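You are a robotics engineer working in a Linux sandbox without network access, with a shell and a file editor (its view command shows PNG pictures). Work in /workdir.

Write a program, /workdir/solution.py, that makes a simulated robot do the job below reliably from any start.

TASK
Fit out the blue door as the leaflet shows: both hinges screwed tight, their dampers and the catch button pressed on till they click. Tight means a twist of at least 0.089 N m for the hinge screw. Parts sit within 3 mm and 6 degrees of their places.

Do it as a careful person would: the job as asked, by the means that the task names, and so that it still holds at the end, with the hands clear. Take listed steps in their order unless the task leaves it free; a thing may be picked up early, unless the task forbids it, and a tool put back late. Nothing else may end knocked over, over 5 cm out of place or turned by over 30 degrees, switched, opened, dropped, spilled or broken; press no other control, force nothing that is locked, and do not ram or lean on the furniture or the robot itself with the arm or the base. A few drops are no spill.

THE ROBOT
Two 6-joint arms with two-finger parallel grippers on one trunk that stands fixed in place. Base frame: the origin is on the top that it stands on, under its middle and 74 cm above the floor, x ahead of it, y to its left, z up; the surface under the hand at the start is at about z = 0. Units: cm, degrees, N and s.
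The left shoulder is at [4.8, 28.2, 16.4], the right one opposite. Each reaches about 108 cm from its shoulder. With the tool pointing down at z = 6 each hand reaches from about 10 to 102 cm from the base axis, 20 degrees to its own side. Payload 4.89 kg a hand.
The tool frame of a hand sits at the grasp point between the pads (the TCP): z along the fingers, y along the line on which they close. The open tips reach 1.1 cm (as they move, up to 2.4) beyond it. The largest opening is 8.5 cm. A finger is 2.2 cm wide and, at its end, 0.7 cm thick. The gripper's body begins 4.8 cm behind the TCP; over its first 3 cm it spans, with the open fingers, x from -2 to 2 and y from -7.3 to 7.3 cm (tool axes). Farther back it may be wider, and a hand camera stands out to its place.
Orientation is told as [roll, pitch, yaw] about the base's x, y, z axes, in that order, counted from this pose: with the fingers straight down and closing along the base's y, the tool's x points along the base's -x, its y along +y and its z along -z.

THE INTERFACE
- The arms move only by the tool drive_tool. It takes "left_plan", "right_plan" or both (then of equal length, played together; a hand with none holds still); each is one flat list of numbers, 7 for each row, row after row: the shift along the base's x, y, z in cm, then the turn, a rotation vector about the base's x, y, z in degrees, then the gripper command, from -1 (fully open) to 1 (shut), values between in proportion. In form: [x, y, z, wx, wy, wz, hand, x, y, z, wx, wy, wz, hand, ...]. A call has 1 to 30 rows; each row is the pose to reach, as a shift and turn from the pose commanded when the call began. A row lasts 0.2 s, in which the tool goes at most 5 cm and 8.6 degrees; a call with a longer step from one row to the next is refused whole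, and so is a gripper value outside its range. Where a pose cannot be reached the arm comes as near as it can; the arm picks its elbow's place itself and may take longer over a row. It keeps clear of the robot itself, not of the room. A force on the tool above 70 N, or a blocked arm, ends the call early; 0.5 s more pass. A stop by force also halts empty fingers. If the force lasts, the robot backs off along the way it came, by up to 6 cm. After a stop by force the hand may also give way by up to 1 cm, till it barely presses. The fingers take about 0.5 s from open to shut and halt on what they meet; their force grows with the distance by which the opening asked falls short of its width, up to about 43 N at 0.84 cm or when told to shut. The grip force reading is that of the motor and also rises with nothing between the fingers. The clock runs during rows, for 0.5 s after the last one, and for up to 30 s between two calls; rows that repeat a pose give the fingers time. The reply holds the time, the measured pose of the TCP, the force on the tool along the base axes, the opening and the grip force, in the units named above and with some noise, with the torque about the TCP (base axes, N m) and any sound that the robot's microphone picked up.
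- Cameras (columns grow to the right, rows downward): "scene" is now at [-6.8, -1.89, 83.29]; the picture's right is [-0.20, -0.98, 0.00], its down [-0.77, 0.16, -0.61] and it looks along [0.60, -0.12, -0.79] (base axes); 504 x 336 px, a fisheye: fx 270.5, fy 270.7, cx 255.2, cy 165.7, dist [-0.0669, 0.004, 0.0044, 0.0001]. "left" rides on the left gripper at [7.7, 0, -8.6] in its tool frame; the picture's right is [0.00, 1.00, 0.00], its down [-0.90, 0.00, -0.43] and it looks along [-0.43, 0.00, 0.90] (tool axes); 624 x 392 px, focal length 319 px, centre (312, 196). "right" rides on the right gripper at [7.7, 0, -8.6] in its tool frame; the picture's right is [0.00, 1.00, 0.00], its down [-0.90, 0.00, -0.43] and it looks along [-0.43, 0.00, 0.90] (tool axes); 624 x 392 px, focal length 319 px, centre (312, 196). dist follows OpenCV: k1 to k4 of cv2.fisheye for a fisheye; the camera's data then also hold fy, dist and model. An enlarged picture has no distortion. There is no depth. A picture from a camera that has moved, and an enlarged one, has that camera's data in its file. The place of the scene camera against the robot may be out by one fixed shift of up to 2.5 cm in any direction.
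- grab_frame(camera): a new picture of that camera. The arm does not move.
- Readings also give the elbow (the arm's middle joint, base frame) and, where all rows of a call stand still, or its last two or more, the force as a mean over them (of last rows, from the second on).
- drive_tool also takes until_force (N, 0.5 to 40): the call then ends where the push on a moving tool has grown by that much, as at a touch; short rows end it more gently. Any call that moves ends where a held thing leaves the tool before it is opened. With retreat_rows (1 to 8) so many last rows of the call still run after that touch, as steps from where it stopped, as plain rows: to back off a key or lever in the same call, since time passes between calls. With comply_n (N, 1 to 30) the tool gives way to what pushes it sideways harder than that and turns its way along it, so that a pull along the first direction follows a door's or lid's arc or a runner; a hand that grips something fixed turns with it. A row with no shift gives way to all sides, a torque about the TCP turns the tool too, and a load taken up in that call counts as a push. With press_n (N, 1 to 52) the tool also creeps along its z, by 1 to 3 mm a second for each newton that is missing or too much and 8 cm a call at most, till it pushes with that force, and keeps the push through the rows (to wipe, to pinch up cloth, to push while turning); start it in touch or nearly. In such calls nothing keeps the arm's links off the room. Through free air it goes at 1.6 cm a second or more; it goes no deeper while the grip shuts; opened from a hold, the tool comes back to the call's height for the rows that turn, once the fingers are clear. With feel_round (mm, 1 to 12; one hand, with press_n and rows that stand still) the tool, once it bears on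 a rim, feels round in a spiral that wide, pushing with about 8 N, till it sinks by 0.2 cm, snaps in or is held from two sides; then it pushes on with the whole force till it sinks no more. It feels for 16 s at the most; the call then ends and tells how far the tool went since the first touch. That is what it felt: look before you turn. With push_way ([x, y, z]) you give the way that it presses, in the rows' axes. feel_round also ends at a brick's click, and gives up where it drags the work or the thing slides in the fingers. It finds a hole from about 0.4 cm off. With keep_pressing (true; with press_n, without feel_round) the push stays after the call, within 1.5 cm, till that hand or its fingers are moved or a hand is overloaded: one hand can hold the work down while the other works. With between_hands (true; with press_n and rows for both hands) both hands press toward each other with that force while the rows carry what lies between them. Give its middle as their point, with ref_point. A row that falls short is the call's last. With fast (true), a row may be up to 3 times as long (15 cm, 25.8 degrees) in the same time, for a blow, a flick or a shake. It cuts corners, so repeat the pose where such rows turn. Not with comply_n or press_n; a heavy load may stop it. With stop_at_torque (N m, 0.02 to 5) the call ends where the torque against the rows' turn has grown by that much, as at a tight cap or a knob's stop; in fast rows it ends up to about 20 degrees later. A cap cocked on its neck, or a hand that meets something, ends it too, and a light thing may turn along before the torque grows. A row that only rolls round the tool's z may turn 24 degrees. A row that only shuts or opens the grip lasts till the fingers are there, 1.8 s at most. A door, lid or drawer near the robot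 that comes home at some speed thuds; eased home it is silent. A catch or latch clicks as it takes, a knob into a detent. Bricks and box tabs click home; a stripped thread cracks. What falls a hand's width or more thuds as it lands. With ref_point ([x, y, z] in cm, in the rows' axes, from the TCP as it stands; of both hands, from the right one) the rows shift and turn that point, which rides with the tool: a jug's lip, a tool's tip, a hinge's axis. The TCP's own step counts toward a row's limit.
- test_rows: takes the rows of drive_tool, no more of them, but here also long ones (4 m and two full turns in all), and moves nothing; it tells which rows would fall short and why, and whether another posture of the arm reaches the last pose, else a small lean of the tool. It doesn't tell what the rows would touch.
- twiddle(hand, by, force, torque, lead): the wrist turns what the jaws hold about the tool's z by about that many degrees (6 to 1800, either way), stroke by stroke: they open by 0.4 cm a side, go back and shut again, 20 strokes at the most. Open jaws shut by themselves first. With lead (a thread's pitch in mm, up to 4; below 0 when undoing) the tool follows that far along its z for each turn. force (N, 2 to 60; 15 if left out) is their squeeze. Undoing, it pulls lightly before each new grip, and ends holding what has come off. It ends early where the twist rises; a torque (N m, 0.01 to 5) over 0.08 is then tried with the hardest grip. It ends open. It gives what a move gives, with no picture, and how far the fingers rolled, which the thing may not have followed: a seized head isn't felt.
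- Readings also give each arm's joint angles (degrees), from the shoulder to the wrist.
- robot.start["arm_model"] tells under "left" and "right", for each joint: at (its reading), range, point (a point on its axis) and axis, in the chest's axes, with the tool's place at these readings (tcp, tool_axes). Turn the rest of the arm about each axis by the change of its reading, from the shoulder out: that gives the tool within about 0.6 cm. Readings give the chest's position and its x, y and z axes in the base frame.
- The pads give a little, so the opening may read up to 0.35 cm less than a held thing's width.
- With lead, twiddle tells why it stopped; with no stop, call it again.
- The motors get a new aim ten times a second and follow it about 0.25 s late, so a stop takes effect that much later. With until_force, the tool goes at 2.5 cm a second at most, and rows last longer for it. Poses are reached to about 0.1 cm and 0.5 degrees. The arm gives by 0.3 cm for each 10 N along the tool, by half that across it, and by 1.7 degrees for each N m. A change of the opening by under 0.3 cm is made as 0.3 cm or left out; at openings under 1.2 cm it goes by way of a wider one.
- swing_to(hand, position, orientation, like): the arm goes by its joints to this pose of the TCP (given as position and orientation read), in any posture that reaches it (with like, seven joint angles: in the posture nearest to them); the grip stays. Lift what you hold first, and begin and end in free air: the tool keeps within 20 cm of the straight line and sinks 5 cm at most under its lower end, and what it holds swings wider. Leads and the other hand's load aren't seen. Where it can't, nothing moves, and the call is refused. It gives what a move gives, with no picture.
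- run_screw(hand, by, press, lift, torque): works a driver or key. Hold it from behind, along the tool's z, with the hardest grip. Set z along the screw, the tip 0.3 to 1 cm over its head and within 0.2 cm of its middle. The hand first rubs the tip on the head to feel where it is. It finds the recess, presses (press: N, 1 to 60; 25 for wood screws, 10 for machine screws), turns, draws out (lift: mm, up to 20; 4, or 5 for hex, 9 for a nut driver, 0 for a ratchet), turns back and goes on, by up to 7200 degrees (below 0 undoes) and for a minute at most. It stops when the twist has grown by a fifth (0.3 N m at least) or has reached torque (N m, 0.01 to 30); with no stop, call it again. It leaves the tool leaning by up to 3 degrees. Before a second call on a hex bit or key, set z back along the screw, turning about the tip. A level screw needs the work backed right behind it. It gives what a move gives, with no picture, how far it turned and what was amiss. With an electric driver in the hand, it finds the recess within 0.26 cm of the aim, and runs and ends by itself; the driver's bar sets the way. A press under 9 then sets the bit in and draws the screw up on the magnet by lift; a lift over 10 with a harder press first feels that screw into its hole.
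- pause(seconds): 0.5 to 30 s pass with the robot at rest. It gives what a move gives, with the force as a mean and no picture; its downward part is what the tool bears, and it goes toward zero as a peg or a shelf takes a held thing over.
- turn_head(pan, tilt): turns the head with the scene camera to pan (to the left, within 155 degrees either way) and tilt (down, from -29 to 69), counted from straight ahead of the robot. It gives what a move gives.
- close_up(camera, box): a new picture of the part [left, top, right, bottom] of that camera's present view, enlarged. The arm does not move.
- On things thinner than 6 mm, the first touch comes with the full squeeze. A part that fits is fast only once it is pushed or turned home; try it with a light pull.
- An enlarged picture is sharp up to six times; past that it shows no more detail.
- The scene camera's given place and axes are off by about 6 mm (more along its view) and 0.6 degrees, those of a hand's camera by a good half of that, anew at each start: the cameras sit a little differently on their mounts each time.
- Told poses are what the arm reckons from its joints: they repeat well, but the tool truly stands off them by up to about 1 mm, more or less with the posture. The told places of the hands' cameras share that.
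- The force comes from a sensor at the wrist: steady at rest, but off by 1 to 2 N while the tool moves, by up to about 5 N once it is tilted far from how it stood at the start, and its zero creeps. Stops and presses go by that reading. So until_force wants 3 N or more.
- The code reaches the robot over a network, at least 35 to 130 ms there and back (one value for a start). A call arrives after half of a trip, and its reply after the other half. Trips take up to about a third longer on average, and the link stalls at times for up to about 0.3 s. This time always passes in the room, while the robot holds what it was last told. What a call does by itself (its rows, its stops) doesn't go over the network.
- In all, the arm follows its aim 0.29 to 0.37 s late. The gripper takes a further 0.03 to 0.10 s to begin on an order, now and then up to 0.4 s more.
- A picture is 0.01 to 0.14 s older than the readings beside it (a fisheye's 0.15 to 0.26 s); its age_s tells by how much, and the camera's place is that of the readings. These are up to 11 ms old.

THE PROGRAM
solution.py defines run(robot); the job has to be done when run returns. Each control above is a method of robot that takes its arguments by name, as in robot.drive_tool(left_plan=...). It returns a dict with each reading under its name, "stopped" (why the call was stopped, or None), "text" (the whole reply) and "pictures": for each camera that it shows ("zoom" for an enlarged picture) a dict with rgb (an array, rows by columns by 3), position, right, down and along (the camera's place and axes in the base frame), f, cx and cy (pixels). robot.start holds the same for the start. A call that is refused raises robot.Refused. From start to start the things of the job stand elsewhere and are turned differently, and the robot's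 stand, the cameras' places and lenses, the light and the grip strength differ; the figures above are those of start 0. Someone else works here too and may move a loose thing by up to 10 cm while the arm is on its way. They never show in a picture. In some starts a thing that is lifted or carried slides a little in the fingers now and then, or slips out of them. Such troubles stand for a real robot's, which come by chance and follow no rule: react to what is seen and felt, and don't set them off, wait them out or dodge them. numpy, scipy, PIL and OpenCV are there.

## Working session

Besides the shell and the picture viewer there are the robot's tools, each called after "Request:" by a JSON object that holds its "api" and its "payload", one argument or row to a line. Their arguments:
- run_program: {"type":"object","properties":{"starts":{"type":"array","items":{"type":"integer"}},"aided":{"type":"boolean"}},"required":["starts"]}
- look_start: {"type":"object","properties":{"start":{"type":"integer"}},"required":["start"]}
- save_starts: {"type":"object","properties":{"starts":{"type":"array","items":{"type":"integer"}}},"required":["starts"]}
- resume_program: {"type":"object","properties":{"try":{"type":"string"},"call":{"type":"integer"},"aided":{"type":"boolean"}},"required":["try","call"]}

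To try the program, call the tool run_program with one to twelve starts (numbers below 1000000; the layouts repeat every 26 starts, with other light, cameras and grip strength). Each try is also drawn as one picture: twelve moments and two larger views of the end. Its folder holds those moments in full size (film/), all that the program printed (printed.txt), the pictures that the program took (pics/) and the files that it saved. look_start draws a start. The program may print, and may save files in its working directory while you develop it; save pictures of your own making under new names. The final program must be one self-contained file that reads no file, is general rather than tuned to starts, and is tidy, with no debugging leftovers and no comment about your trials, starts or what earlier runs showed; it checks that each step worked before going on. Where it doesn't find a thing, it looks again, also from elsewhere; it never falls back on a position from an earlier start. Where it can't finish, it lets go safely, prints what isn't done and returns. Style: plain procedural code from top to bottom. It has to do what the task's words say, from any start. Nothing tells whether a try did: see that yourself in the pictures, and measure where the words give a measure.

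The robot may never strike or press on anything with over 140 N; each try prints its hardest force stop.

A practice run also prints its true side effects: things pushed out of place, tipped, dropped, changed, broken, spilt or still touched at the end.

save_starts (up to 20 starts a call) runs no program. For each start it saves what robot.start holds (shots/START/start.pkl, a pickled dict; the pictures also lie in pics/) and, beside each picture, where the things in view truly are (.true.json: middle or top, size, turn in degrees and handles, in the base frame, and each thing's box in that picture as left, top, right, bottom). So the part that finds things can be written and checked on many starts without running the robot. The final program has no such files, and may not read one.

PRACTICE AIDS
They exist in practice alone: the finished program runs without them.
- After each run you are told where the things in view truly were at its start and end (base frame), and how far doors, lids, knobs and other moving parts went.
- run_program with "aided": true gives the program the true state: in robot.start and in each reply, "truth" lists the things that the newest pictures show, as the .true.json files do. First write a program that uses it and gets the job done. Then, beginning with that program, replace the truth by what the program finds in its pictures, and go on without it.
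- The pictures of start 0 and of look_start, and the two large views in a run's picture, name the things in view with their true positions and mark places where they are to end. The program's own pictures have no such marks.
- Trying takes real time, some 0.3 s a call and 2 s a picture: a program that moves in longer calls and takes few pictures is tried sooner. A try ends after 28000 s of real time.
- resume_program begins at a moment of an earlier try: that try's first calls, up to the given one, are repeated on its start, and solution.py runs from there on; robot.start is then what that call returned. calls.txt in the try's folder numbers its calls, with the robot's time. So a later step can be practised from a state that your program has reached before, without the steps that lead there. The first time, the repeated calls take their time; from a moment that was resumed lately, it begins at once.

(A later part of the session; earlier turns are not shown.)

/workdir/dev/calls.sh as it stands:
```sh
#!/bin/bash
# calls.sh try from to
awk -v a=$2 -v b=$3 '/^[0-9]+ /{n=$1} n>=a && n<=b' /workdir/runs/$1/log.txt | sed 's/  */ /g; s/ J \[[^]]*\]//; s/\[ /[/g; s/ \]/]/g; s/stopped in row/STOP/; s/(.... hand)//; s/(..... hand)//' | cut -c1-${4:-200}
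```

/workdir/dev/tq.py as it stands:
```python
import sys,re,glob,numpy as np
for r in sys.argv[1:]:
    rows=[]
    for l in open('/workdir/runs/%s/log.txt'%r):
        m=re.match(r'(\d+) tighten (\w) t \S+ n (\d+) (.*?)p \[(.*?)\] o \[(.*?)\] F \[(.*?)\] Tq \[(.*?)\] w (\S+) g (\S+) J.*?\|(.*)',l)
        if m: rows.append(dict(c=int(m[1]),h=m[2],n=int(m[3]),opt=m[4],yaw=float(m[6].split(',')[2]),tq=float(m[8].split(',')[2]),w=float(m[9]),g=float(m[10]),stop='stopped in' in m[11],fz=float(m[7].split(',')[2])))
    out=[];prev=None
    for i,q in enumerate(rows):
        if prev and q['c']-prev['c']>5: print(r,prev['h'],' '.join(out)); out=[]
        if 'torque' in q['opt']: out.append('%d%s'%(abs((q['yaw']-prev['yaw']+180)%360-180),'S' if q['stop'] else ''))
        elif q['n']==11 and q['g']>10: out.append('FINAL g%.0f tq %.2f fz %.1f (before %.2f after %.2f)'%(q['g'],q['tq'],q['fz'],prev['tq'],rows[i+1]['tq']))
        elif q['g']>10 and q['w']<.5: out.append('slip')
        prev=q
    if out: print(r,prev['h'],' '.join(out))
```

Request:
{"api": "run_program", "payload": {
  "starts": [104,106,110,111,112,113,115,120,122,125]
}}

```text
start 104: the program ran to its end; ended at 1685 s after 1060 calls; force stops 0; side effects: none; picture: runs/049_start104/film.png
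truly, at the start (base frame, cm): top-box door middle [36.0, 0.0, 0.9], turned -90.0 degrees; concealed hinge middle [38.5, 40.8, 1.7], turned -39.0 degrees; concealed hinge middle [31.6, 23.2, 1.9], turned -20.0 degrees; hinge screw middle [43.1, -17.2, 0.4], turned 114.0 degrees; hinge screw middle [53.5, -16.6, 0.4], turned 103.0 degrees; hinge screw middle [48.1, -40.2, 1.2], turned -12.0 degrees; soft-close damper middle [50.0, 33.4, 1.4], turned 24.0 degrees; soft-close damper middle [43.4, 26.8, 1.9], turned 38.0 degrees; catch button middle [40.3, -26.1, 1.9], turned 87.0 degrees; hinge leaflet middle [63.6, 40.4, 13.3], turned -89.0 degrees; screw parts board middle [36.4, -33.7, 1.0], turned -79.0 degrees; stubby screwdriver middle [30.8, -36.3, 2.6], turned -79.0 degrees; hinge parts board middle [36.0, 29.5, 1.1], turned -90.0 degrees
truly, at the end (base frame, cm): top-box door middle [36.2, 0.0, 0.9], turned -91.0 degrees; concealed hinge middle [48.8, 8.4, 2.1], turned -91.0 degrees; concealed hinge middle [48.6, -8.5, 2.1], turned -89.0 degrees; hinge screw middle [45.3, -11.2, 1.6], turned -22.0 degrees; hinge screw middle [45.5, 11.0, 1.6], turned -139.0 degrees; hinge screw middle [45.4, 5.8, 1.6], turned -33.0 degrees; hinge screw middle [45.3, -6.0, 1.6], turned -151.0 degrees; soft-close damper middle [49.9, -8.5, 3.7], turned -88.0 degrees; soft-close damper middle [50.1, 8.4, 3.7], turned -90.0 degrees; catch button middle [27.0, 0.1, 1.8], turned -3.0 degrees; stubby screwdriver middle [30.8, -36.3, 2.6], turned -79.0 degrees; screw parts board middle [36.4, -33.7, 1.0], turned -79.0 degrees; hinge leaflet middle [63.6, 40.4, 13.3], turned -89.0 degrees; hinge parts board middle [36.0, 29.5, 1.1], turned -90.0 degrees
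hinge done 262.1
hinge done 311.2
screw done 388.0
screw done 451.7
screw done 510.9
screw done 610.0
tightening done 797.2
tightening done 990.2
tightening done 1179.8
tightening done 1390.7
damper done 1467.2
damper done 1591.4
button done 1680.4
The door is fitted out.

start 106: the program ran to its end; ended at 2526 s after 1663 calls; force stops 1, the hardest at 137 N; side effects: none; picture: runs/049_start106/film.png
truly, at the start (base frame, cm): top-box door middle [31.9, -4.2, 0.9], turned -92.0 degrees; concealed hinge middle [25.8, 30.7, 2.2], turned -102.0 degrees; concealed hinge middle [31.4, 20.1, 2.4], turned -89.0 degrees; hinge screw middle [60.6, -29.3, 0.3], turned -57.0 degrees; soft-close damper middle [51.0, 20.0, 1.2], turned 148.0 degrees; soft-close damper middle [39.9, 15.5, 1.9], turned 124.0 degrees; catch button middle [45.2, -31.0, 1.0], turned 172.0 degrees; hinge leaflet middle [63.0, 36.0, 13.3], turned -90.0 degrees; hinge parts board middle [36.1, 25.0, 1.1], turned -89.0 degrees; screw parts board middle [32.3, -38.9, 1.0], turned -109.0 degrees; stubby screwdriver middle [26.1, -38.4, 2.6], turned -109.0 degrees
truly, at the end (base frame, cm): top-box door middle [32.0, -4.2, 0.9], turned -94.0 degrees; concealed hinge middle [44.0, -13.4, 2.1], turned -93.0 degrees; concealed hinge middle [45.0, 3.5, 2.1], turned -93.0 degrees; hinge screw middle [40.5, -15.9, 1.6], turned -22.0 degrees; hinge screw middle [40.8, -10.7, 1.6], turned 166.0 degrees; soft-close damper middle [27.9, 2.0, 2.8], turned -91.0 degrees; soft-close damper middle [46.4, 3.4, 3.7], turned -93.0 degrees; catch button middle [45.2, -31.0, 1.0], turned 172.0 degrees; stubby screwdriver middle [26.1, -38.4, 2.6], turned -109.0 degrees; screw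 parts board middle [32.3, -38.8, 1.0], turned -109.0 degrees; hinge leaflet middle [63.0, 36.0, 13.3], turned -90.0 degrees
hinge done 260.5
hinge done 329.3
screw done 413.8
screw done 476.9
screw done 588.5
screw done 685.4
tightening done 897.8
tightening done 1100.0
tightening done 1323.5
tightening done 1525.7
damper done 1644.9
Not done: damper, button

start 110: the program ran to its end; ended at 2181 s after 1330 calls; force stops 0; side effects: none; picture: runs/049_start110/film.png
truly, at the start (base frame, cm): top-box door middle [36.0, -5.0, 0.9], turned -90.0 degrees; concealed hinge middle [19.4, 29.6, 1.2], turned 120.0 degrees; concealed hinge middle [30.3, 15.9, 1.9], turned 101.0 degrees; hinge screw middle [36.2, -33.0, 1.2], turned 95.0 degrees; hinge screw middle [42.1, -35.9, 1.2], turned 0.0 degrees; hinge screw middle [41.9, -44.6, 1.2], turned -47.0 degrees; soft-close damper middle [49.2, 28.1, 1.9], turned 85.0 degrees; soft-close damper middle [39.5, 17.2, 1.9], turned 76.0 degrees; catch button middle [43.6, -23.6, 1.0], turned -177.0 degrees; screw parts board middle [36.6, -35.6, 1.0], turned -93.0 degrees; stubby screwdriver middle [30.5, -36.8, 2.6], turned -93.0 degrees; hinge leaflet middle [63.0, 36.0, 13.3], turned -90.0 degrees; hinge parts board middle [36.0, 24.5, 1.1], turned -90.0 degrees
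truly, at the end (base frame, cm): top-box door middle [36.6, -5.3, 0.9], turned -89.0 degrees; concealed hinge middle [48.9, 3.3, 2.1], turned -90.0 degrees; concealed hinge middle [49.3, -13.4, 2.1], turned -87.0 degrees; hinge screw middle [46.1, -16.2, 1.6], turned 162.0 degrees; hinge screw middle [45.9, -11.0, 1.6], turned -151.0 degrees; hinge screw middle [45.7, 0.8, 1.6], turned -49.0 degrees; soft-close damper middle [50.6, -13.4, 3.7], turned -87.0 degrees; soft-close damper middle [50.2, 3.3, 3.7], turned -90.0 degrees; catch button middle [27.4, -5.5, 1.8], turned 108.0 degrees; stubby screwdriver middle [30.5, -36.8, 2.6], turned -93.0 degrees; screw parts board middle [36.6, -35.6, 1.0], turned -93.0 degrees; hinge leaflet middle [63.0, 36.0, 13.3], turned -90.0 degrees
hinge done 451.5
hinge done 506.5
screw done 716.9
screw done 838.5
screw done 897.7
screw done 994.2
tightening done 1199.8
tightening done 1389.0
tightening done 1657.5
tightening done 1852.7
damper done 1928.9
damper done 2001.0
button done 2176.4
The door is fitted out.

start 111: the program ran to its end; ended at 1642 s after 1039 calls; force stops 2, the hardest at 103 N; side effects: none; picture: runs/049_start111/film.png
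truly, at the start (base frame, cm): top-box door middle [31.0, 0.0, 0.9], turned -90.0 degrees; concealed hinge middle [26.5, 36.1, 2.1], turned 100.0 degrees; concealed hinge middle [25.2, 26.3, 2.4], turned -93.0 degrees; soft-close damper middle [42.7, 32.7, 1.9], turned 160.0 degrees; soft-close damper middle [29.1, 19.4, 1.4], turned -93.0 degrees; hinge leaflet middle [55.8, 41.5, 13.3], turned -90.0 degrees; hinge parts board middle [30.2, 30.8, 1.1], turned -93.0 degrees
truly, at the end (base frame, cm): top-box door middle [31.2, -0.2, 0.9], turned -90.0 degrees; concealed hinge middle [43.8, 8.2, 2.1], turned -90.0 degrees; concealed hinge middle [43.7, -8.7, 2.1], turned -90.0 degrees; hinge screw middle [40.4, -11.3, 1.6], turned 175.0 degrees; hinge screw middle [40.4, -6.1, 1.6], turned 130.0 degrees; hinge screw middle [40.4, 5.7, 1.7], turned -150.0 degrees; soft-close damper middle [45.1, 8.2, 3.7], turned -91.0 degrees; soft-close damper middle [45.0, -8.7, 3.7], turned -90.0 degrees; catch button middle [22.0, -0.1, 1.8], turned 154.0 degrees; hinge leaflet middle [55.8, 41.5, 13.3], turned -90.0 degrees; stubby screwdriver middle [25.0, -31.0, 2.6], turned -90.0 degrees; hinge parts board middle [30.2, 30.8, 1.1], turned -93.0 degrees; screw parts board middle [31.0, -29.6, 1.0], turned -90.0 degrees
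hinge done 258.4
hinge done 352.6
screw done 424.4
screw done 488.2
screw done 582.7
screw done 678.8
tightening done 877.7
tightening done 1031.8
tightening done 1246.8
tightening done 1410.2
damper done 1480.2
damper done 1546.8
button done 1636.9
The door is fitted out.

start 112: the program ran to its end; ended at 1874 s after 1140 calls; force stops 0; side effects: none; picture: runs/049_start112/film.png
truly, at the start (base frame, cm): top-box door middle [36.0, 0.0, 0.9], turned -90.0 degrees; concealed hinge middle [19.4, 35.2, 1.2], turned 112.0 degrees; concealed hinge middle [30.5, 22.0, 1.9], turned 126.0 degrees; soft-close damper middle [48.9, 18.1, 1.4], turned -77.0 degrees; soft-close damper middle [41.7, 19.6, 1.9], turned -65.0 degrees; hinge leaflet middle [63.1, 43.7, 13.3], turned -90.0 degrees; screw parts board middle [36.0, -29.5, 1.0], turned -90.0 degrees; hinge parts board middle [35.8, 29.7, 1.1], turned -93.0 degrees; stubby screwdriver middle [30.0, -31.0, 2.6], turned -90.0 degrees
truly, at the end (base frame, cm): top-box door middle [35.8, 0.2, 0.9], turned -90.0 degrees; concealed hinge middle [48.3, 8.9, 2.1], turned -89.0 degrees; concealed hinge middle [48.3, -8.2, 2.1], turned -89.0 degrees; hinge screw middle [45.1, -10.9, 1.6], turned -23.0 degrees; hinge screw middle [45.0, -5.7, 1.6], turned 160.0 degrees; soft-close damper middle [49.6, 8.9, 3.7], turned -89.0 degrees; soft-close damper middle [49.7, -8.2, 3.7], turned -89.0 degrees; catch button middle [26.6, 0.1, 1.8], turned 2.0 degrees; hinge leaflet middle [63.1, 43.7, 13.3], turned -90.0 degrees; stubby screwdriver middle [30.0, -31.0, 2.6], turned -90.0 degrees; hinge parts board middle [35.8, 29.7, 1.1], turned -93.0 degrees; screw parts board middle [36.0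, -29.5, 1.0], turned -90.0 degrees
hinge done 324.4
hinge done 378.0
screw done 452.8
screw done 587.0
screw done 677.8
screw done 822.4
tightening done 1037.6
tightening done 1236.1
tightening done 1442.3
tightening done 1634.3
damper done 1707.2
damper done 1777.6
button done 1869.4
The door is fitted out.

start 113: the program ran to its end; ended at 2950 s after 2090 calls; force stops 0; side effects: none; picture: runs/049_start113/film.png
truly, at the start (base frame, cm): top-box door middle [28.2, -0.4, 0.9], turned -93.0 degrees; concealed hinge middle [37.4, 39.2, 1.9], turned -105.0 degrees; concealed hinge middle [26.6, 23.4, 2.1], turned 81.0 degrees; hinge screw middle [57.5, -26.3, 0.3], turned 101.0 degrees; soft-close damper middle [41.6, 30.9, 1.9], turned -44.0 degrees; soft-close damper middle [35.2, 27.2, 1.9], turned -25.0 degrees; hinge leaflet middle [56.5, 42.0, 13.3], turned -90.0 degrees; screw parts board middle [31.0, -30.7, 1.0], turned -93.0 degrees; stubby screwdriver middle [25.0, -31.9, 2.6], turned -93.0 degrees
truly, at the end (base frame, cm): top-box door middle [27.6, -0.4, 0.9], turned -91.0 degrees; concealed hinge middle [40.4, 7.8, 2.1], turned -91.0 degrees; concealed hinge middle [39.9, -9.1, 2.1], turned -90.0 degrees; hinge screw middle [36.6, -11.8, 1.6], turned -109.0 degrees; soft-close damper middle [41.7, 7.7, 3.7], turned -90.0 degrees; soft-close damper middle [23.2, 5.7, 2.8], turned -89.0 degrees; catch button middle [23.0, -21.2, 1.9], turned 171.0 degrees; hinge leaflet middle [56.5, 42.0, 13.3], turned -90.0 degrees; stubby screwdriver middle [25.0, -31.9, 2.6], turned -92.0 degrees; screw parts board middle [31.0, -30.7, 1.0], turned -92.0 degrees; hinge parts board middle [30.1, 29.3, 1.1], turned -93.0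 degrees
hinge done 273.9
hinge done 327.7
screw done 395.4
screw done 517.0
screw done 617.8
screw done 795.5
tightening done 945.0
tightening done 1166.3
tightening done 1319.0
tightening done 1540.2
damper done 2004.7
Not done: damper, button

start 115: the program ran to its end; ended at 1793 s after 1134 calls; force stops 1, the hardest at 88 N; side effects: none; picture: runs/049_start115/film.png
truly, at the start (base frame, cm): top-box door middle [33.2, -0.8, 0.9], turned -94.0 degrees; concealed hinge middle [28.1, 39.5, 1.9], turned 72.0 degrees; concealed hinge middle [26.1, 25.3, 2.2], turned 40.0 degrees; soft-close damper middle [51.3, 15.6, 1.0], turned -65.0 degrees; soft-close damper middle [38.2, 26.9, 1.9], turned -91.0 degrees; hinge leaflet middle [63.0, 43.1, 13.3], turned -92.0 degrees; screw parts board middle [36.0, -29.5, 1.0], turned -90.0 degrees; hinge parts board middle [31.2, 31.8, 1.1], turned -91.0 degrees
truly, at the end (base frame, cm): top-box door middle [33.4, -0.9, 0.9], turned -95.0 degrees; concealed hinge middle [45.1, -10.4, 2.1], turned -94.0 degrees; concealed hinge middle [46.5, 6.4, 2.1], turned -96.0 degrees; hinge screw middle [43.0, 4.2, 1.6], turned -67.0 degrees; hinge screw middle [42.0, -7.5, 1.6], turned -143.0 degrees; hinge screw middle [41.6, -12.7, 1.6], turned -31.0 degrees; soft-close damper middle [47.8, 6.3, 3.7], turned -95.0 degrees; soft-close damper middle [46.4, -10.4, 3.7], turned -94.0 degrees; catch button middle [24.2, -0.1, 1.8], turned 139.0 degrees; hinge leaflet middle [63.0, 43.1, 13.3], turned -92.0 degrees; stubby screwdriver middle [30.0, -31.0, 2.6], turned -90.0 degrees; hinge parts board middle [31.2, 31.8, 1.1], turned -91.0 degrees; screw parts board middle [36.0, -29.5, 1.0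], turned -90.0 degrees
hinge done 325.5
hinge done 377.6
screw done 511.2
screw done 579.9
screw done 637.7
screw done 759.1
tightening done 962.7
tightening done 1158.9
tightening done 1363.0
tightening done 1555.8
damper done 1632.2
damper done 1700.8
button done 1788.5
The door is fitted out.

start 120: the program ran to its end; ended at 1925 s after 1139 calls; force stops 2, the hardest at 105 N; side effects: none; picture: runs/049_start120/film.png
truly, at the start (base frame, cm): top-box door middle [30.8, -6.0, 0.9], turned -92.0 degrees; concealed hinge middle [29.6, 34.4, 1.2], turned 148.0 degrees; concealed hinge middle [24.5, 17.3, 1.9], turned -40.0 degrees; hinge screw middle [36.4, -25.9, 1.2], turned 66.0 degrees; hinge screw middle [45.0, -26.6, 0.8], turned -43.0 degrees; soft-close damper middle [42.5, 21.9, 1.9], turned -36.0 degrees; soft-close damper middle [37.2, 13.6, 1.9], turned -133.0 degrees; hinge leaflet middle [56.4, 34.3, 13.3], turned -92.0 degrees; hinge parts board middle [30.1, 24.1, 1.1], turned -91.0 degrees; screw parts board middle [31.0, -34.5, 1.0], turned -90.0 degrees
truly, at the end (base frame, cm): top-box door middle [30.7, -5.8, 0.9], turned -91.0 degrees; concealed hinge middle [43.3, 2.5, 2.1], turned -90.0 degrees; concealed hinge middle [43.0, -14.4, 2.1], turned -89.0 degrees; hinge screw middle [39.9, 0.0, 1.6], turned -13.0 degrees; hinge screw middle [39.8, -17.0, 1.6], turned -107.0 degrees; hinge screw middle [39.8, -11.8, 1.6], turned 163.0 degrees; soft-close damper middle [44.4, -14.4, 3.7], turned -89.0 degrees; soft-close damper middle [44.6, 2.5, 3.7], turned -89.0 degrees; catch button middle [21.5, -5.7, 1.8], turned 123.0 degrees; hinge leaflet middle [56.4, 34.3, 13.3], turned -92.0 degrees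; stubby screwdriver middle [25.0, -36.0, 2.6], turned -90.0 degrees; screw parts board middle [31.0, -34.5, 1.0], turned -90.0 degrees
hinge done 271.4
hinge done 320.4
screw done 484.9
screw done 549.5
screw done 652.9
screw done 809.3
tightening done 1029.5
tightening done 1226.7
tightening done 1471.7
tightening done 1670.1
damper done 1744.5
damper done 1821.7
button done 1920.8
The door is fitted out.

start 122: the program ran to its end; ended at 1349 s after 971 calls; force stops 0; side effects: none; picture: runs/049_start122/film.png
truly, at the start (base frame, cm): top-box door middle [27.9, -4.5, 0.9], turned -94.0 degrees; concealed hinge middle [21.1, 35.1, 1.8], turned 102.0 degrees; concealed hinge middle [21.3, 18.5, 2.1], turned 1.0 degrees; hinge screw middle [47.5, -25.0, 0.3], turned -105.0 degrees; soft-close damper middle [43.8, 22.5, 1.9], turned -25.0 degrees; soft-close damper middle [35.0, 17.3, 1.9], turned 114.0 degrees; hinge leaflet middle [57.4, 30.8, 13.3], turned -89.0 degrees; screw parts board middle [31.0, -34.5, 1.0], turned -90.0 degrees; stubby screwdriver middle [25.0, -36.0, 2.6], turned -90.0 degrees; hinge parts board middle [31.0, 24.5, 1.1], turned -90.0 degrees
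truly, at the end (base frame, cm): top-box door middle [27.8, -4.6, 0.9], turned -94.0 degrees; concealed hinge middle [39.6, -14.0, 2.1], turned -95.0 degrees; concealed hinge middle [41.0, 2.9, 2.1], turned -94.0 degrees; hinge screw middle [36.6, -11.2, 2.6], turned 107.0 degrees; soft-close damper middle [43.8, 22.5, 1.9], turned -25.0 degrees; soft-close damper middle [35.0, 17.3, 1.9], turned 114.0 degrees; catch button middle [32.4, -33.0, 1.9], turned 145.0 degrees; stubby screwdriver middle [25.0, -36.0, 2.6], turned -90.0 degrees; screw parts board middle [31.0, -34.5, 1.0], turned -90.0 degrees; hinge leaflet middle [57.4, 30.8, 13.3], turned -89.0 degrees
hinge done 276.7
hinge done 440.3
screw done 516.0
screw done 879.4
screw done 984.6
Not done: screw, tightening, tightening, tightening, tightening, damper, damper, button

start 125: the program ran to its end; ended at 1801 s after 1126 calls; force stops 0; side effects: none; picture: runs/049_start125/film.png
truly, at the start (base frame, cm): top-box door middle [36.0, 0.0, 0.9], turned -90.0 degrees; concealed hinge middle [24.7, 42.0, 1.7], turned 61.0 degrees; concealed hinge middle [30.8, 26.1, 2.2], turned 80.0 degrees; soft-close damper middle [54.1, 13.4, 1.0], turned 21.0 degrees; soft-close damper middle [32.1, 18.7, 1.4], turned -76.0 degrees; catch button middle [34.9, -28.4, 1.9], turned -86.0 degrees; hinge leaflet middle [60.5, 42.5, 13.3], turned -93.0 degrees; hinge parts board middle [32.8, 30.3, 1.1], turned -93.0 degrees; screw parts board middle [36.4, -30.3, 1.0], turned -87.0 degrees; stubby screwdriver middle [30.5, -32.1, 2.6], turned -87.0 degrees
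truly, at the end (base frame, cm): top-box door middle [36.1, 0.0, 0.9], turned -90.0 degrees; concealed hinge middle [48.7, 8.3, 2.1], turned -90.0 degrees; concealed hinge middle [48.6, -8.5, 2.1], turned -89.0 degrees; hinge screw middle [45.2, -11.2, 1.6], turned -52.0 degrees; hinge screw middle [45.2, -6.0, 1.6], turned 145.0 degrees; soft-close damper middle [50.0, 8.3, 3.7], turned -90.0 degrees; soft-close damper middle [49.9, -8.5, 3.7], turned -89.0 degrees; catch button middle [26.9, 0.0, 1.8], turned 180.0 degrees; hinge leaflet middle [60.5, 42.5, 13.3], turned -93.0 degrees; stubby screwdriver middle [30.5, -32.1, 2.6], turned -87.0 degrees; screw parts board middle [36.4, -30.3, 1.0], turned -87.0 degrees; hinge parts board middle [32.8, 30.3, 1.1], turned -93.0 degrees
hinge done 314.2
hinge done 365.6
screw done 440.2
screw done 509.0
screw done 611.3
screw done 723.3
tightening done 934.0
tightening done 1070.7
tightening done 1294.3
tightening done 1485.5
damper done 1584.6
damper done 1654.2
button done 1796.8
The door is fitted out.
```

```bash
cd /workdir; cp solution.py dev/sol_049.py; for s in 106 111 115 120; do echo "== $s"; for n in $(grep "passed its limit" runs/049_start$s/log.txt | cut -d' ' -f1); do dev/calls.sh 049_start$s $((n-4)) $((n+1)) 235 | grep -v "^ view"; echo; done; done
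```

```text
== 106
501 tighten l t 809.2 n 3 p [41.51 6.45 4.39] o [0.0, -0.1, -103.1] F [0.1, -1.1, 0.3] Tq [0.15, 0.0, 0.03] w 1.35 g 0.0 | 
502 tighten l t 811.5 n 8 p [41.5 6.45 4.38] o [0.0, -0.1, -57.1] F [0.3, -0.9, 0.1] Tq [0.11, 0.03, 0.03] w 1.35 g 0.1 | 
503 tighten l t 813.1 n 3 p [41.52 6.46 4.4] o [0.0, -0.1, -57.1] F [0.5, -0.4, 0.4] Tq [0.13, -0.04, 0.01] w 0.93 g 38.7 | 
504 tighten l t 817.4 n 18 {'stop_at_torque': 0.094} p [41.49 6.46 4.38] o [-0.1, -0.1, -127.2] F [0.0, -0.7, -0.4] Tq [0.12, -0.04, 0.03] w 0.88 g 39.0 | 
505 tighten l t 818.7 n 3 p [41.5 6.43 4.37] o [0.0, -0.3, -127.2] F [-0.1, -0.9, 0.6] Tq [0.11, -0.05, 0.02] w 1.45 g 0.0 | STOP 3 : the force on the tool passed its limit at 137 N (the readings are from after the stop); the commanded
506 tighten l t 821.6 n 11 p [41.39 6.48 4.45] o [-0.2, 0.4, -57.0] F [-3.8, -1.3, 1.1] Tq [0.14, 0.05, 0.0] w 1.48 g 1.3 | stops so far: 1, the hardest at 137 N

== 111
757 tighten r t 1208.2 n 18 {'stop_at_torque': 0.094} p [40.33 -6.01 4.38] o [-0.1, -0.1, 55.3] F [0.3, -0.4, 0.1] Tq [0.03, 0.05, -0.02] w 0.89 g 49.0 | 
758 tighten r t 1209.6 n 3 p [40.33 -6.01 4.38] o [-0.1, -0.1, 55.3] F [0.4, -0.3, 0.1] Tq [0.04, 0.08, -0.03] w 1.45 g 0.0 | 
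759 tighten r t 1212.5 n 11 p [40.32 -6. 4.38] o [-0.1, -0.1, 124.9] F [-0.4, -0.7, 0.0] Tq [0.09, -0.03, -0.01] w 1.45 g 0.1 | 
760 tighten r t 1213.9 n 3 p [40.31 -6. 4.38] o [-0.1, -0.1, 124.9] F [-0.8, -0.8, 0.5] Tq [0.08, -0.01, 0.01] w 0.89 g 48.8 | 
761 tighten r t 1217.8 n 18 {'stop_at_torque': 0.094} p [40.3 -6.03 4.38] o [0.1, 0.1, 76.7] F [-1.8, -1.5, 0.5] Tq [0.06, 0.07, 0.0] w 0.89 g 49.1 | STOP 13 : the force on the tool passed its limit at 94 N (the readings are from after
762 tighten r t 1219.3 n 3 p [40.3 -6.03 4.38] o [0.1, 0.1, 76.7] F [0.0, -1.1, 0.0] Tq [0.15, 0.02, -0.01] w 1.45 g 0.0 | stops so far: 1, the hardest at 94 N

761 tighten r t 1217.8 n 18 {'stop_at_torque': 0.094} p [40.3 -6.03 4.38] o [0.1, 0.1, 76.7] F [-1.8, -1.5, 0.5] Tq [0.06, 0.07, 0.0] w 0.89 g 49.1 | STOP 13 : the force on the tool passed its limit at 94 N (the readings are from after
762 tighten r t 1219.3 n 3 p [40.3 -6.03 4.38] o [0.1, 0.1, 76.7] F [0.0, -1.1, 0.0] Tq [0.15, 0.02, -0.01] w 1.45 g 0.0 | stops so far: 1, the hardest at 94 N
763 tighten r t 1221.7 n 9 p [40.38 -5.86 4.39] o [-0.1, -0.1, 124.8] F [-0.2, -0.8, -0.1] Tq [0.12, -0.01, -0.02] w 1.45 g 0.0 | stops so far: 1, the hardest at 94 N
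764 tighten r t 1223.1 n 3 p [40.33 -5.9 4.4] o [0.0, -0.1, 124.8] F [-2.5, -2.8, 1.4] Tq [0.04, 0.08, -0.04] w 0.89 g 48.2 | stops so far: 1, the hardest at 94 N
765 tighten r t 1226.2 n 18 {'stop_at_torque': 0.094} p [40.34 -5.96 4.36] o [0.1, 0.0, 82.3] F [-1.6, -3.1, 3.0] Tq [0.11, 0.07, 0.0] w 0.89 g 48.6 | STOP 12 : the force on the tool passed its limit at 103 N (the readings are from aft
766 tighten r t 1227.6 n 3 p [40.44 -5.88 4.4] o [0.1, 0.0, 82.3] F [-0.1, -0.5, 0.7] Tq [0.07, -0.01, -0.01] w 1.45 g 0.1 | stops so far: 2, the hardest at 103 N

== 115
829 tighten r t 1296.2 n 18 {'stop_at_torque': 0.094} p [41.97 -7.53 4.42] o [0.0, 0.0, 50.2] F [0.7, -0.4, 0.3] Tq [0.1, 0.11, -0.02] w 0.88 g 43.8 | 
830 tighten r t 1297.6 n 3 p [41.97 -7.53 4.42] o [0.0, 0.0, 50.2] F [0.6, -0.3, -0.1] Tq [0.04, 0.07, -0.03] w 1.43 g 0.0 | 
831 tighten r t 1300.5 n 11 p [41.97 -7.54 4.42] o [0.0, 0.0, 120.4] F [0.9, 0.3, -0.3] Tq [-0.03, 0.12, -0.02] w 1.43 g 0.0 | 
832 tighten r t 1302.0 n 3 p [41.99 -7.53 4.43] o [0.0, 0.0, 120.4] F [1.6, 0.4, 0.3] Tq [0.03, 0.07, -0.02] w 0.88 g 43.3 | 
833 tighten r t 1306.0 n 18 {'stop_at_torque': 0.094} p [42. -7.54 4.43] o [0.0, 0.0, 66.4] F [2.5, 0.6, -0.1] Tq [0.04, 0.05, -0.02] w 0.88 g 43.7 | STOP 16 : the force on the tool passed its limit at 88 N (the readings are from after
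834 tighten r t 1307.4 n 3 p [42. -7.54 4.43] o [0.0, -0.1, 66.4] F [0.7, -0.2, 0.5] Tq [0.04, 0.09, -0.02] w 1.43 g 0.1 | stops so far: 1, the hardest at 88 N

== 120
463 take_screw r t 703.7 n 9 p [46.03 -25.48 5.08] o [0.4, 0.1, 3.3] F [-0.1, -0.1, 0.2] Tq [0.02, 0.03, 0.03] w 2.67 g 0.1 | 
hover [0.009 -0.004 0.] 0.1 share 0.42
465 take_screw r t 705.1 n 3 p [46.03 -25.47 4.4] o [0.4, 0.2, 3.3] F [0.4, 0.2, -0.1] Tq [-0.02, 0.08, 0.03] w 2.67 g 0.0 | 
466 take_screw r t 709.1 n 17 {'until_force': 5} p [46.03 -25.46 2.61] o [0.4, 0.2, 3.3] F [-0.3, -0.1, 0.5] Tq [0.01, 0.0, 0.03] w 2.67 g 0.1 | 
467 take_screw r t 710.4 n 3 p [46.15 -25.49 3.19] o [0.4, 0.0, 3.4] F [0.6, -1.5, 6.1] Tq [0.04, 0.2, 0.05] w 0.0 g 39.2 | STOP 1 : the force on the tool passed its limit at 105 N (the readings are from after the stop); the commanded 
468 take_screw r t 711.8 n 3 p [46.07 -25.52 3.2] o [0.4, 0.0, 3.4] F [0.3, -0.2, 0.0] Tq [0.03, 0.07, 0.02] w 2.67 g 0.1 | stops so far: 1, the hardest at 105 N

798 check_screw r t 1339.5 n 16 p [39.48 -12.04 5.79] o [-0.2, 0.1, 89.2] F [0.2, 0.5, 0.0] Tq [-0.06, 0.07, 0.03] w 1.45 g 0.0 | stops so far: 1, the hardest at 105 N
799 check_screw r t 1343.3 n 17 {'until_force': 4} p [39.61 -12.04 4.33] o [-0.2, 0.1, 89.2] F [1.0, 0.1, 0.6] Tq [0.0, 0.18, 0.03] w 1.45 g 0.1 | STOP 16 : the force on the tool changed by as much as was asked; the commanded pose now 
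flange -0.126
800 tighten r t 1345.3 n 7 p [39.6 -12.03 4.34] o [-0.2, 0.1, 123.9] F [0.4, 0.0, 0.5] Tq [0.0, 0.08, 0.03] w 1.45 g 0.0 | stops so far: 1, the hardest at 105 N
801 tighten r t 1346.8 n 3 p [39.58 -12.05 4.34] o [-0.1, 0.0, 123.9] F [0.3, 0.0, 0.2] Tq [0.03, 0.13, 0.04] w 0.88 g 49.0 | stops so far: 1, the hardest at 105 N
802 tighten r t 1348.0 n 18 {'stop_at_torque': 0.094} p [39.56 -12.07 4.36] o [0.1, 0.2, 119.9] F [0.0, -0.4, 0.9] Tq [-0.07, 0.11, 0.03] w 0.88 g 48.6 | STOP 3 : the force on the tool passed its limit at 70 N (the readings are from af
803 tighten r t 1349.5 n 3 p [39.62 -11.88 4.8] o [-0.4, 0.0, 120.0] F [-0.2, 4.0, 11.9] Tq [0.08, 0.04, 0.05] w 1.4 g 1.0 | stops so far: 2, the hardest at 105 N
```

```bash
cd /workdir; python3 dev/tq.py $(cd runs; ls -d 049_*) | sed 's/FINAL //g; s/ (before[^)]*)//g; s/049_start//' | cut -c1-170; for r in runs/049_*; do echo $r $(grep -E "^SETBACK|^SLIP|^REFUSED|^NOREACH" $r/log.txt | cut -d' ' -f1-2 | sed 's/NOREACH.*/NOREACH/' | sort | uniq -c | tr -s ' ' | tr '\n' ';') pulls $(grep "^pull" $r/log.txt | cut -d' ' -f2 | tr '\n' ' ') $(tail -1 $r/log.txt); done
```

```text
104 l 70 69 70 69 20S 1S g49 tq 0.13 fz -0.1 g50 tq 0.13 fz 0.5
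104 l 70 69 70 70 70 13S 3S g50 tq 0.10 fz 0.3 g50 tq 0.09 fz 0.0
104 r 69 69 69 69 26S 3S g51 tq 0.07 fz 0.2 g50 tq 0.06 fz 0.6
104 r 69 70 69 69 70 69 69 4S 4S g50 tq 0.07 fz 0.1 g50 tq 0.06 fz 0.0
106 l 45S 70 70 70 70 69 27S 2S g38 tq 0.12 fz 0.3 g39 tq 0.09 fz 0.5
106 l 36S 69 69 69 69 69 25S 4S g39 tq 0.07 fz 1.4 g39 tq 0.07 fz 0.3
106 r 37S 47S 69 70 69 70 70 19S 4S g38 tq 0.03 fz -0.2 g38 tq 0.04 fz -0.7
106 r 43S 70 70 69 70 39S 4S g39 tq 0.06 fz -0.8 g39 tq 0.05 fz -0.9
110 l 70 69 70 70 21S 54S 0S g45 tq 0.08 fz 0.4 g44 tq 0.08 fz 0.0
110 l 69 69 70 69 53S 20S g45 tq 0.10 fz 0.2 g45 tq 0.15 fz 0.4
110 r 40S 70 70 31S
110 r 69 69 61S 69 2S 37S g45 tq 0.08 fz 0.0 g45 tq 0.06 fz 0.3
110 r 38S 70 69 69 70 42S 30S g44 tq 0.05 fz 0.2 g45 tq 0.05 fz -0.3
111 l 70 69 70 69 70 15S 14S g49 tq 0.04 fz 0.2 g48 tq 0.04 fz 0.1
111 l 38S 69 53S 32S g49 tq 0.04 fz 1.0 g49 tq 0.04 fz 1.3
111 r 47S 63S 70 70 70 69 48S 42S g49 tq 0.10 fz -0.1 g48 tq 0.09 fz 0.3
111 r 42S 70 34S 48S 35S g49 tq -0.01 fz 0.0 g48 tq -0.01 fz 0.7
112 l 69 69 69 70 70 42S 70 2S 1S g50 tq 0.07 fz 0.8 g50 tq 0.08 fz 1.0
112 l 28S 70 69 69 69 70 27S 2S g16 tq 0.02 fz 0.8 g50 tq 0.08 fz 0.7
112 r 69 69 69 69 69 69 25S 4S g50 tq 0.05 fz -0.8 g50 tq 0.07 fz -0.4
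112 r 70 70 69 70 69 7S 4S g50 tq 0.03 fz -0.8 g50 tq 0.07 fz -0.1
113 l 52S 29S g49 tq 0.01 fz 0.0 g49 tq 0.02 fz 1.1
113 l 49S 69 70
113 l 70 70 69 16S 3S g50 tq 0.09 fz -0.1 g50 tq 0.11 fz 0.0
113 r 50S 38S g50 tq -0.02 fz 0.0 g50 tq -0.01 fz -0.1
113 r 33S 69 70 69 69 69 44S 70 1S 4S g50 tq 0.07 fz 0.6 g50 tq 0.04 fz 0.2
115 l 28S 69 70 70 69 69 9S 5S g44 tq 0.09 fz -0.5 g44 tq 0.14 fz -0.1
115 l 70 69 69 70 69 41S 9S g44 tq 0.04 fz -0.1 g44 tq 0.06 fz 0.1
115 r 70 70 54S 69 69 27S 21S g44 tq 0.05 fz 0.3 g44 tq 0.04 fz -0.1
115 r 32S 69 69 69 70 57S 5S g44 tq -0.01 fz 0.9 g44 tq 0.05 fz -0.8
120 l 70 70 70 70 70 36S 69 3S 2S g48 tq 0.05 fz 0.6 g49 tq 0.05 fz 1.2
120 l 69 70 70 70 69 36S 16S g49 tq 0.04 fz 0.4 g49 tq -0.02 fz 0.2
120 r 4S
120 r 69 70 70 69 70 70 23S 27S g49 tq 0.05 fz 0.5 g49 tq 0.07 fz 0.3
120 r 69 70 69 69 69 45S 23S g49 tq 0.06 fz 0.4 g48 tq 0.05 fz 0.0
125 l 34S 70 70 70 69 69 11S 7S g46 tq 0.14 fz -0.3 g46 tq 0.16 fz -0.3
125 l 33S 27S g46 tq 0.04 fz -0.1 g46 tq 0.05 fz -0.3
125 r slip
125 r 69 69 69 69 37S 5S g46 tq 0.06 fz 0.7 g45 tq 0.05 fz 0.7
125 r 69 41S 70 69 55S 4S g45 tq 0.11 fz 0.4 g46 tq 0.09 fz -0.1
runs/049_start104 2 SETBACK entry; pulls 8.1 5.9 8.4 6.1 CHECKPOINT 1060 end real 3037 cpu 169
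runs/049_start106 54 SETBACK entry; 10 SETBACK set_in; pulls 5.5 6.3 7.1 6.7 CHECKPOINT 1663 end real 4044 cpu 236
runs/049_start110 1 SETBACK entry; 1 SETBACK take; 2 SLIPPED OUT; pulls 5.7 7.8 8.1 6.5 CHECKPOINT 1330 end real 3653 cpu 266
runs/049_start111 pulls 6.9 7.6 7.1 6.8 CHECKPOINT 1039 end real 2982 cpu 170
runs/049_start112 1 SETBACK take; pulls 6.8 7.6 6.1 6.4 CHECKPOINT 1140 end real 3302 cpu 227
runs/049_start113 85 SETBACK entry; 17 SETBACK set_in; 1 SETBACK take; pulls 7.2 5.3 6.7 6.5 CHECKPOINT 2090 end real 4602 cpu 304
runs/049_start115 2 SLIPPED OUT; pulls 6.2 8.0 8.0 6.8 CHECKPOINT 1134 end real 3131 cpu 205
runs/049_start120 1 SETBACK entry; 1 SETBACK set_in; 2 SETBACK take; pulls 0.6 7.3 6.5 7.6 6.9 CHECKPOINT 1139 end real 3198 cpu 207
runs/049_start122 8 NOREACH; 1 SETBACK entry; 1 SETBACK take; 3 SLIPPED OUT; pulls 5.9 7.4 6.8 CHECKPOINT 971 end real 1461 cpu 187
runs/049_start125 2 SETBACK entry; pulls 6.4 8.0 6.5 6.3 CHECKPOINT 1126 end real 3024 cpu 185
```

```bash
cd /workdir; cat > dev/tz.py <<'E'
import sys,re,glob,numpy as np
rec=[]
for r in sys.argv[1:]:
    groups=[];last=None;zt=None
    for l in open('/workdir/runs/%s/log.txt'%r):
        m=re.match(r'(\d+) (\w+) (\w) t \S+ n (\d+) (.*?)p \[(.*?)\] o \[(.*?)\] F \[(.*?)\] Tq \[(.*?)\] w (\S+) g (\S+) J.*?\|(.*)',l)
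        if m:
            q=dict(c=int(m[1]),tag=m[2],h=m[3],n=int(m[4]),opt=m[5],z=float(m[6].split()[2]),yaw=float(m[7].split(',')[2]),w=float(m[10]),g=float(m[11]),stop='stopped in' in m[12],fz=float(m[8].split(',')[2]),hard='passed its limit' in m[12])
            if q['tag']=='tighten' and groups: groups[-1][2].append(q)
            last=q
        if l.startswith('flange'): groups.append((last['z'],float(l.split()[1]),[],last['fz']))
    for zt,fl,rows,fz in groups:
        st=[i for i,q in enumerate(rows) if i and q['n']>=11 and rows[i-1]['g']>10]
        for k,i in enumerate(st):
            q,p=rows[i],rows[i-1]
            laterfree=any('torque' in rows[j]['opt'] and not rows[j]['stop'] for j in st[k+1:])
            kind='slip' if q['w']<.5 else 'hard' if q['hard'] else 'false' if q['stop'] and laterfree else 'stop' if q['stop'] else 'free' if 'torque' in q['opt'] else 'final'
            rec.append((p['z']-zt,p['z']-zt+fl,kind,r,fl))
        for i,q in enumerate(rows):
            if i and q['n']==3 and q['g']>10 and q['w']<.5: rec.append((rows[i-1]['z']-zt,rows[i-1]['z']-zt+fl,'slip',r,fl))
for col,name in ((0,'above touch'),(1,'above nominal')):
    print(name)
    for lo in np.arange(-.15,.25,.025):
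        ks=[x[2] for x in rec if lo-1e-6<=x[col]<lo+.025-1e-6]
        if ks: print('%.3f'%lo,{k:ks.count(k) for k in sorted(set(ks))})
E
python3 dev/tz.py $(cd runs; ls -d 049_* 046_* 044_start1); for r in runs/049_*; do echo $r $(grep "^flange" $r/log.txt | cut -d' ' -f2); done
```

```text
above touch
-0.050 {'free': 4, 'stop': 1}
-0.025 {'final': 3, 'free': 5, 'hard': 1, 'stop': 4}
-0.000 {'false': 22, 'final': 40, 'free': 86, 'hard': 2, 'slip': 1, 'stop': 45}
0.025 {'final': 21, 'free': 46, 'hard': 1, 'stop': 14}
0.050 {'final': 13, 'free': 27, 'stop': 18}
0.075 {'final': 3, 'free': 29, 'slip': 1, 'stop': 9}
0.100 {'final': 4, 'free': 18, 'stop': 8}
0.125 {'slip': 2, 'stop': 1}
0.150 {'slip': 3, 'stop': 1}
above nominal
-0.125 {'free': 1, 'hard': 1, 'stop': 1}
-0.100 {'false': 5, 'final': 8, 'free': 6, 'hard': 1, 'stop': 5}
-0.075 {'false': 4, 'final': 14, 'free': 42, 'hard': 1, 'slip': 1, 'stop': 21}
-0.050 {'false': 9, 'final': 25, 'free': 53, 'stop': 19}
-0.025 {'false': 2, 'final': 13, 'free': 29, 'hard': 1, 'stop': 16}
-0.000 {'false': 2, 'final': 11, 'free': 40, 'stop': 17}
0.025 {'final': 8, 'free': 23, 'stop': 9}
0.050 {'final': 5, 'free': 13, 'slip': 1, 'stop': 9}
0.075 {'free': 5, 'slip': 3, 'stop': 2}
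0.100 {'free': 3, 'slip': 2, 'stop': 2}
runs/049_start104 -0.057 -0.057 -0.067 -0.057 -0.053 -0.053 -0.053 -0.073
runs/049_start106 -0.060 -0.080 -0.100 -0.080 -0.049 -0.049 -0.039 -0.029
runs/049_start110 -0.044 -0.034 -0.034 -0.054 -0.069 -0.059 -0.059 -0.079 -0.049
runs/049_start111 -0.075 -0.065 -0.105 -0.105 -0.073 -0.103 -0.083 -0.083
runs/049_start112 -0.055 -0.055 -0.065 -0.055 -0.075 -0.085 -0.065 -0.075
runs/049_start113 -0.088 -0.068 -0.078 -0.068 -0.078 -0.069 -0.059 -0.069 -0.079
runs/049_start115 0.007 -0.003 -0.013 -0.023 -0.014 -0.014 -0.034 -0.014
runs/049_start120 -0.050 -0.060 -0.090 -0.060 -0.086 -0.126 -0.026 -0.106 -0.096
runs/049_start122
runs/049_start125 -0.066 -0.076 -0.066 -0.066 -0.019 -0.029 0.001 -0.009 0.001
```

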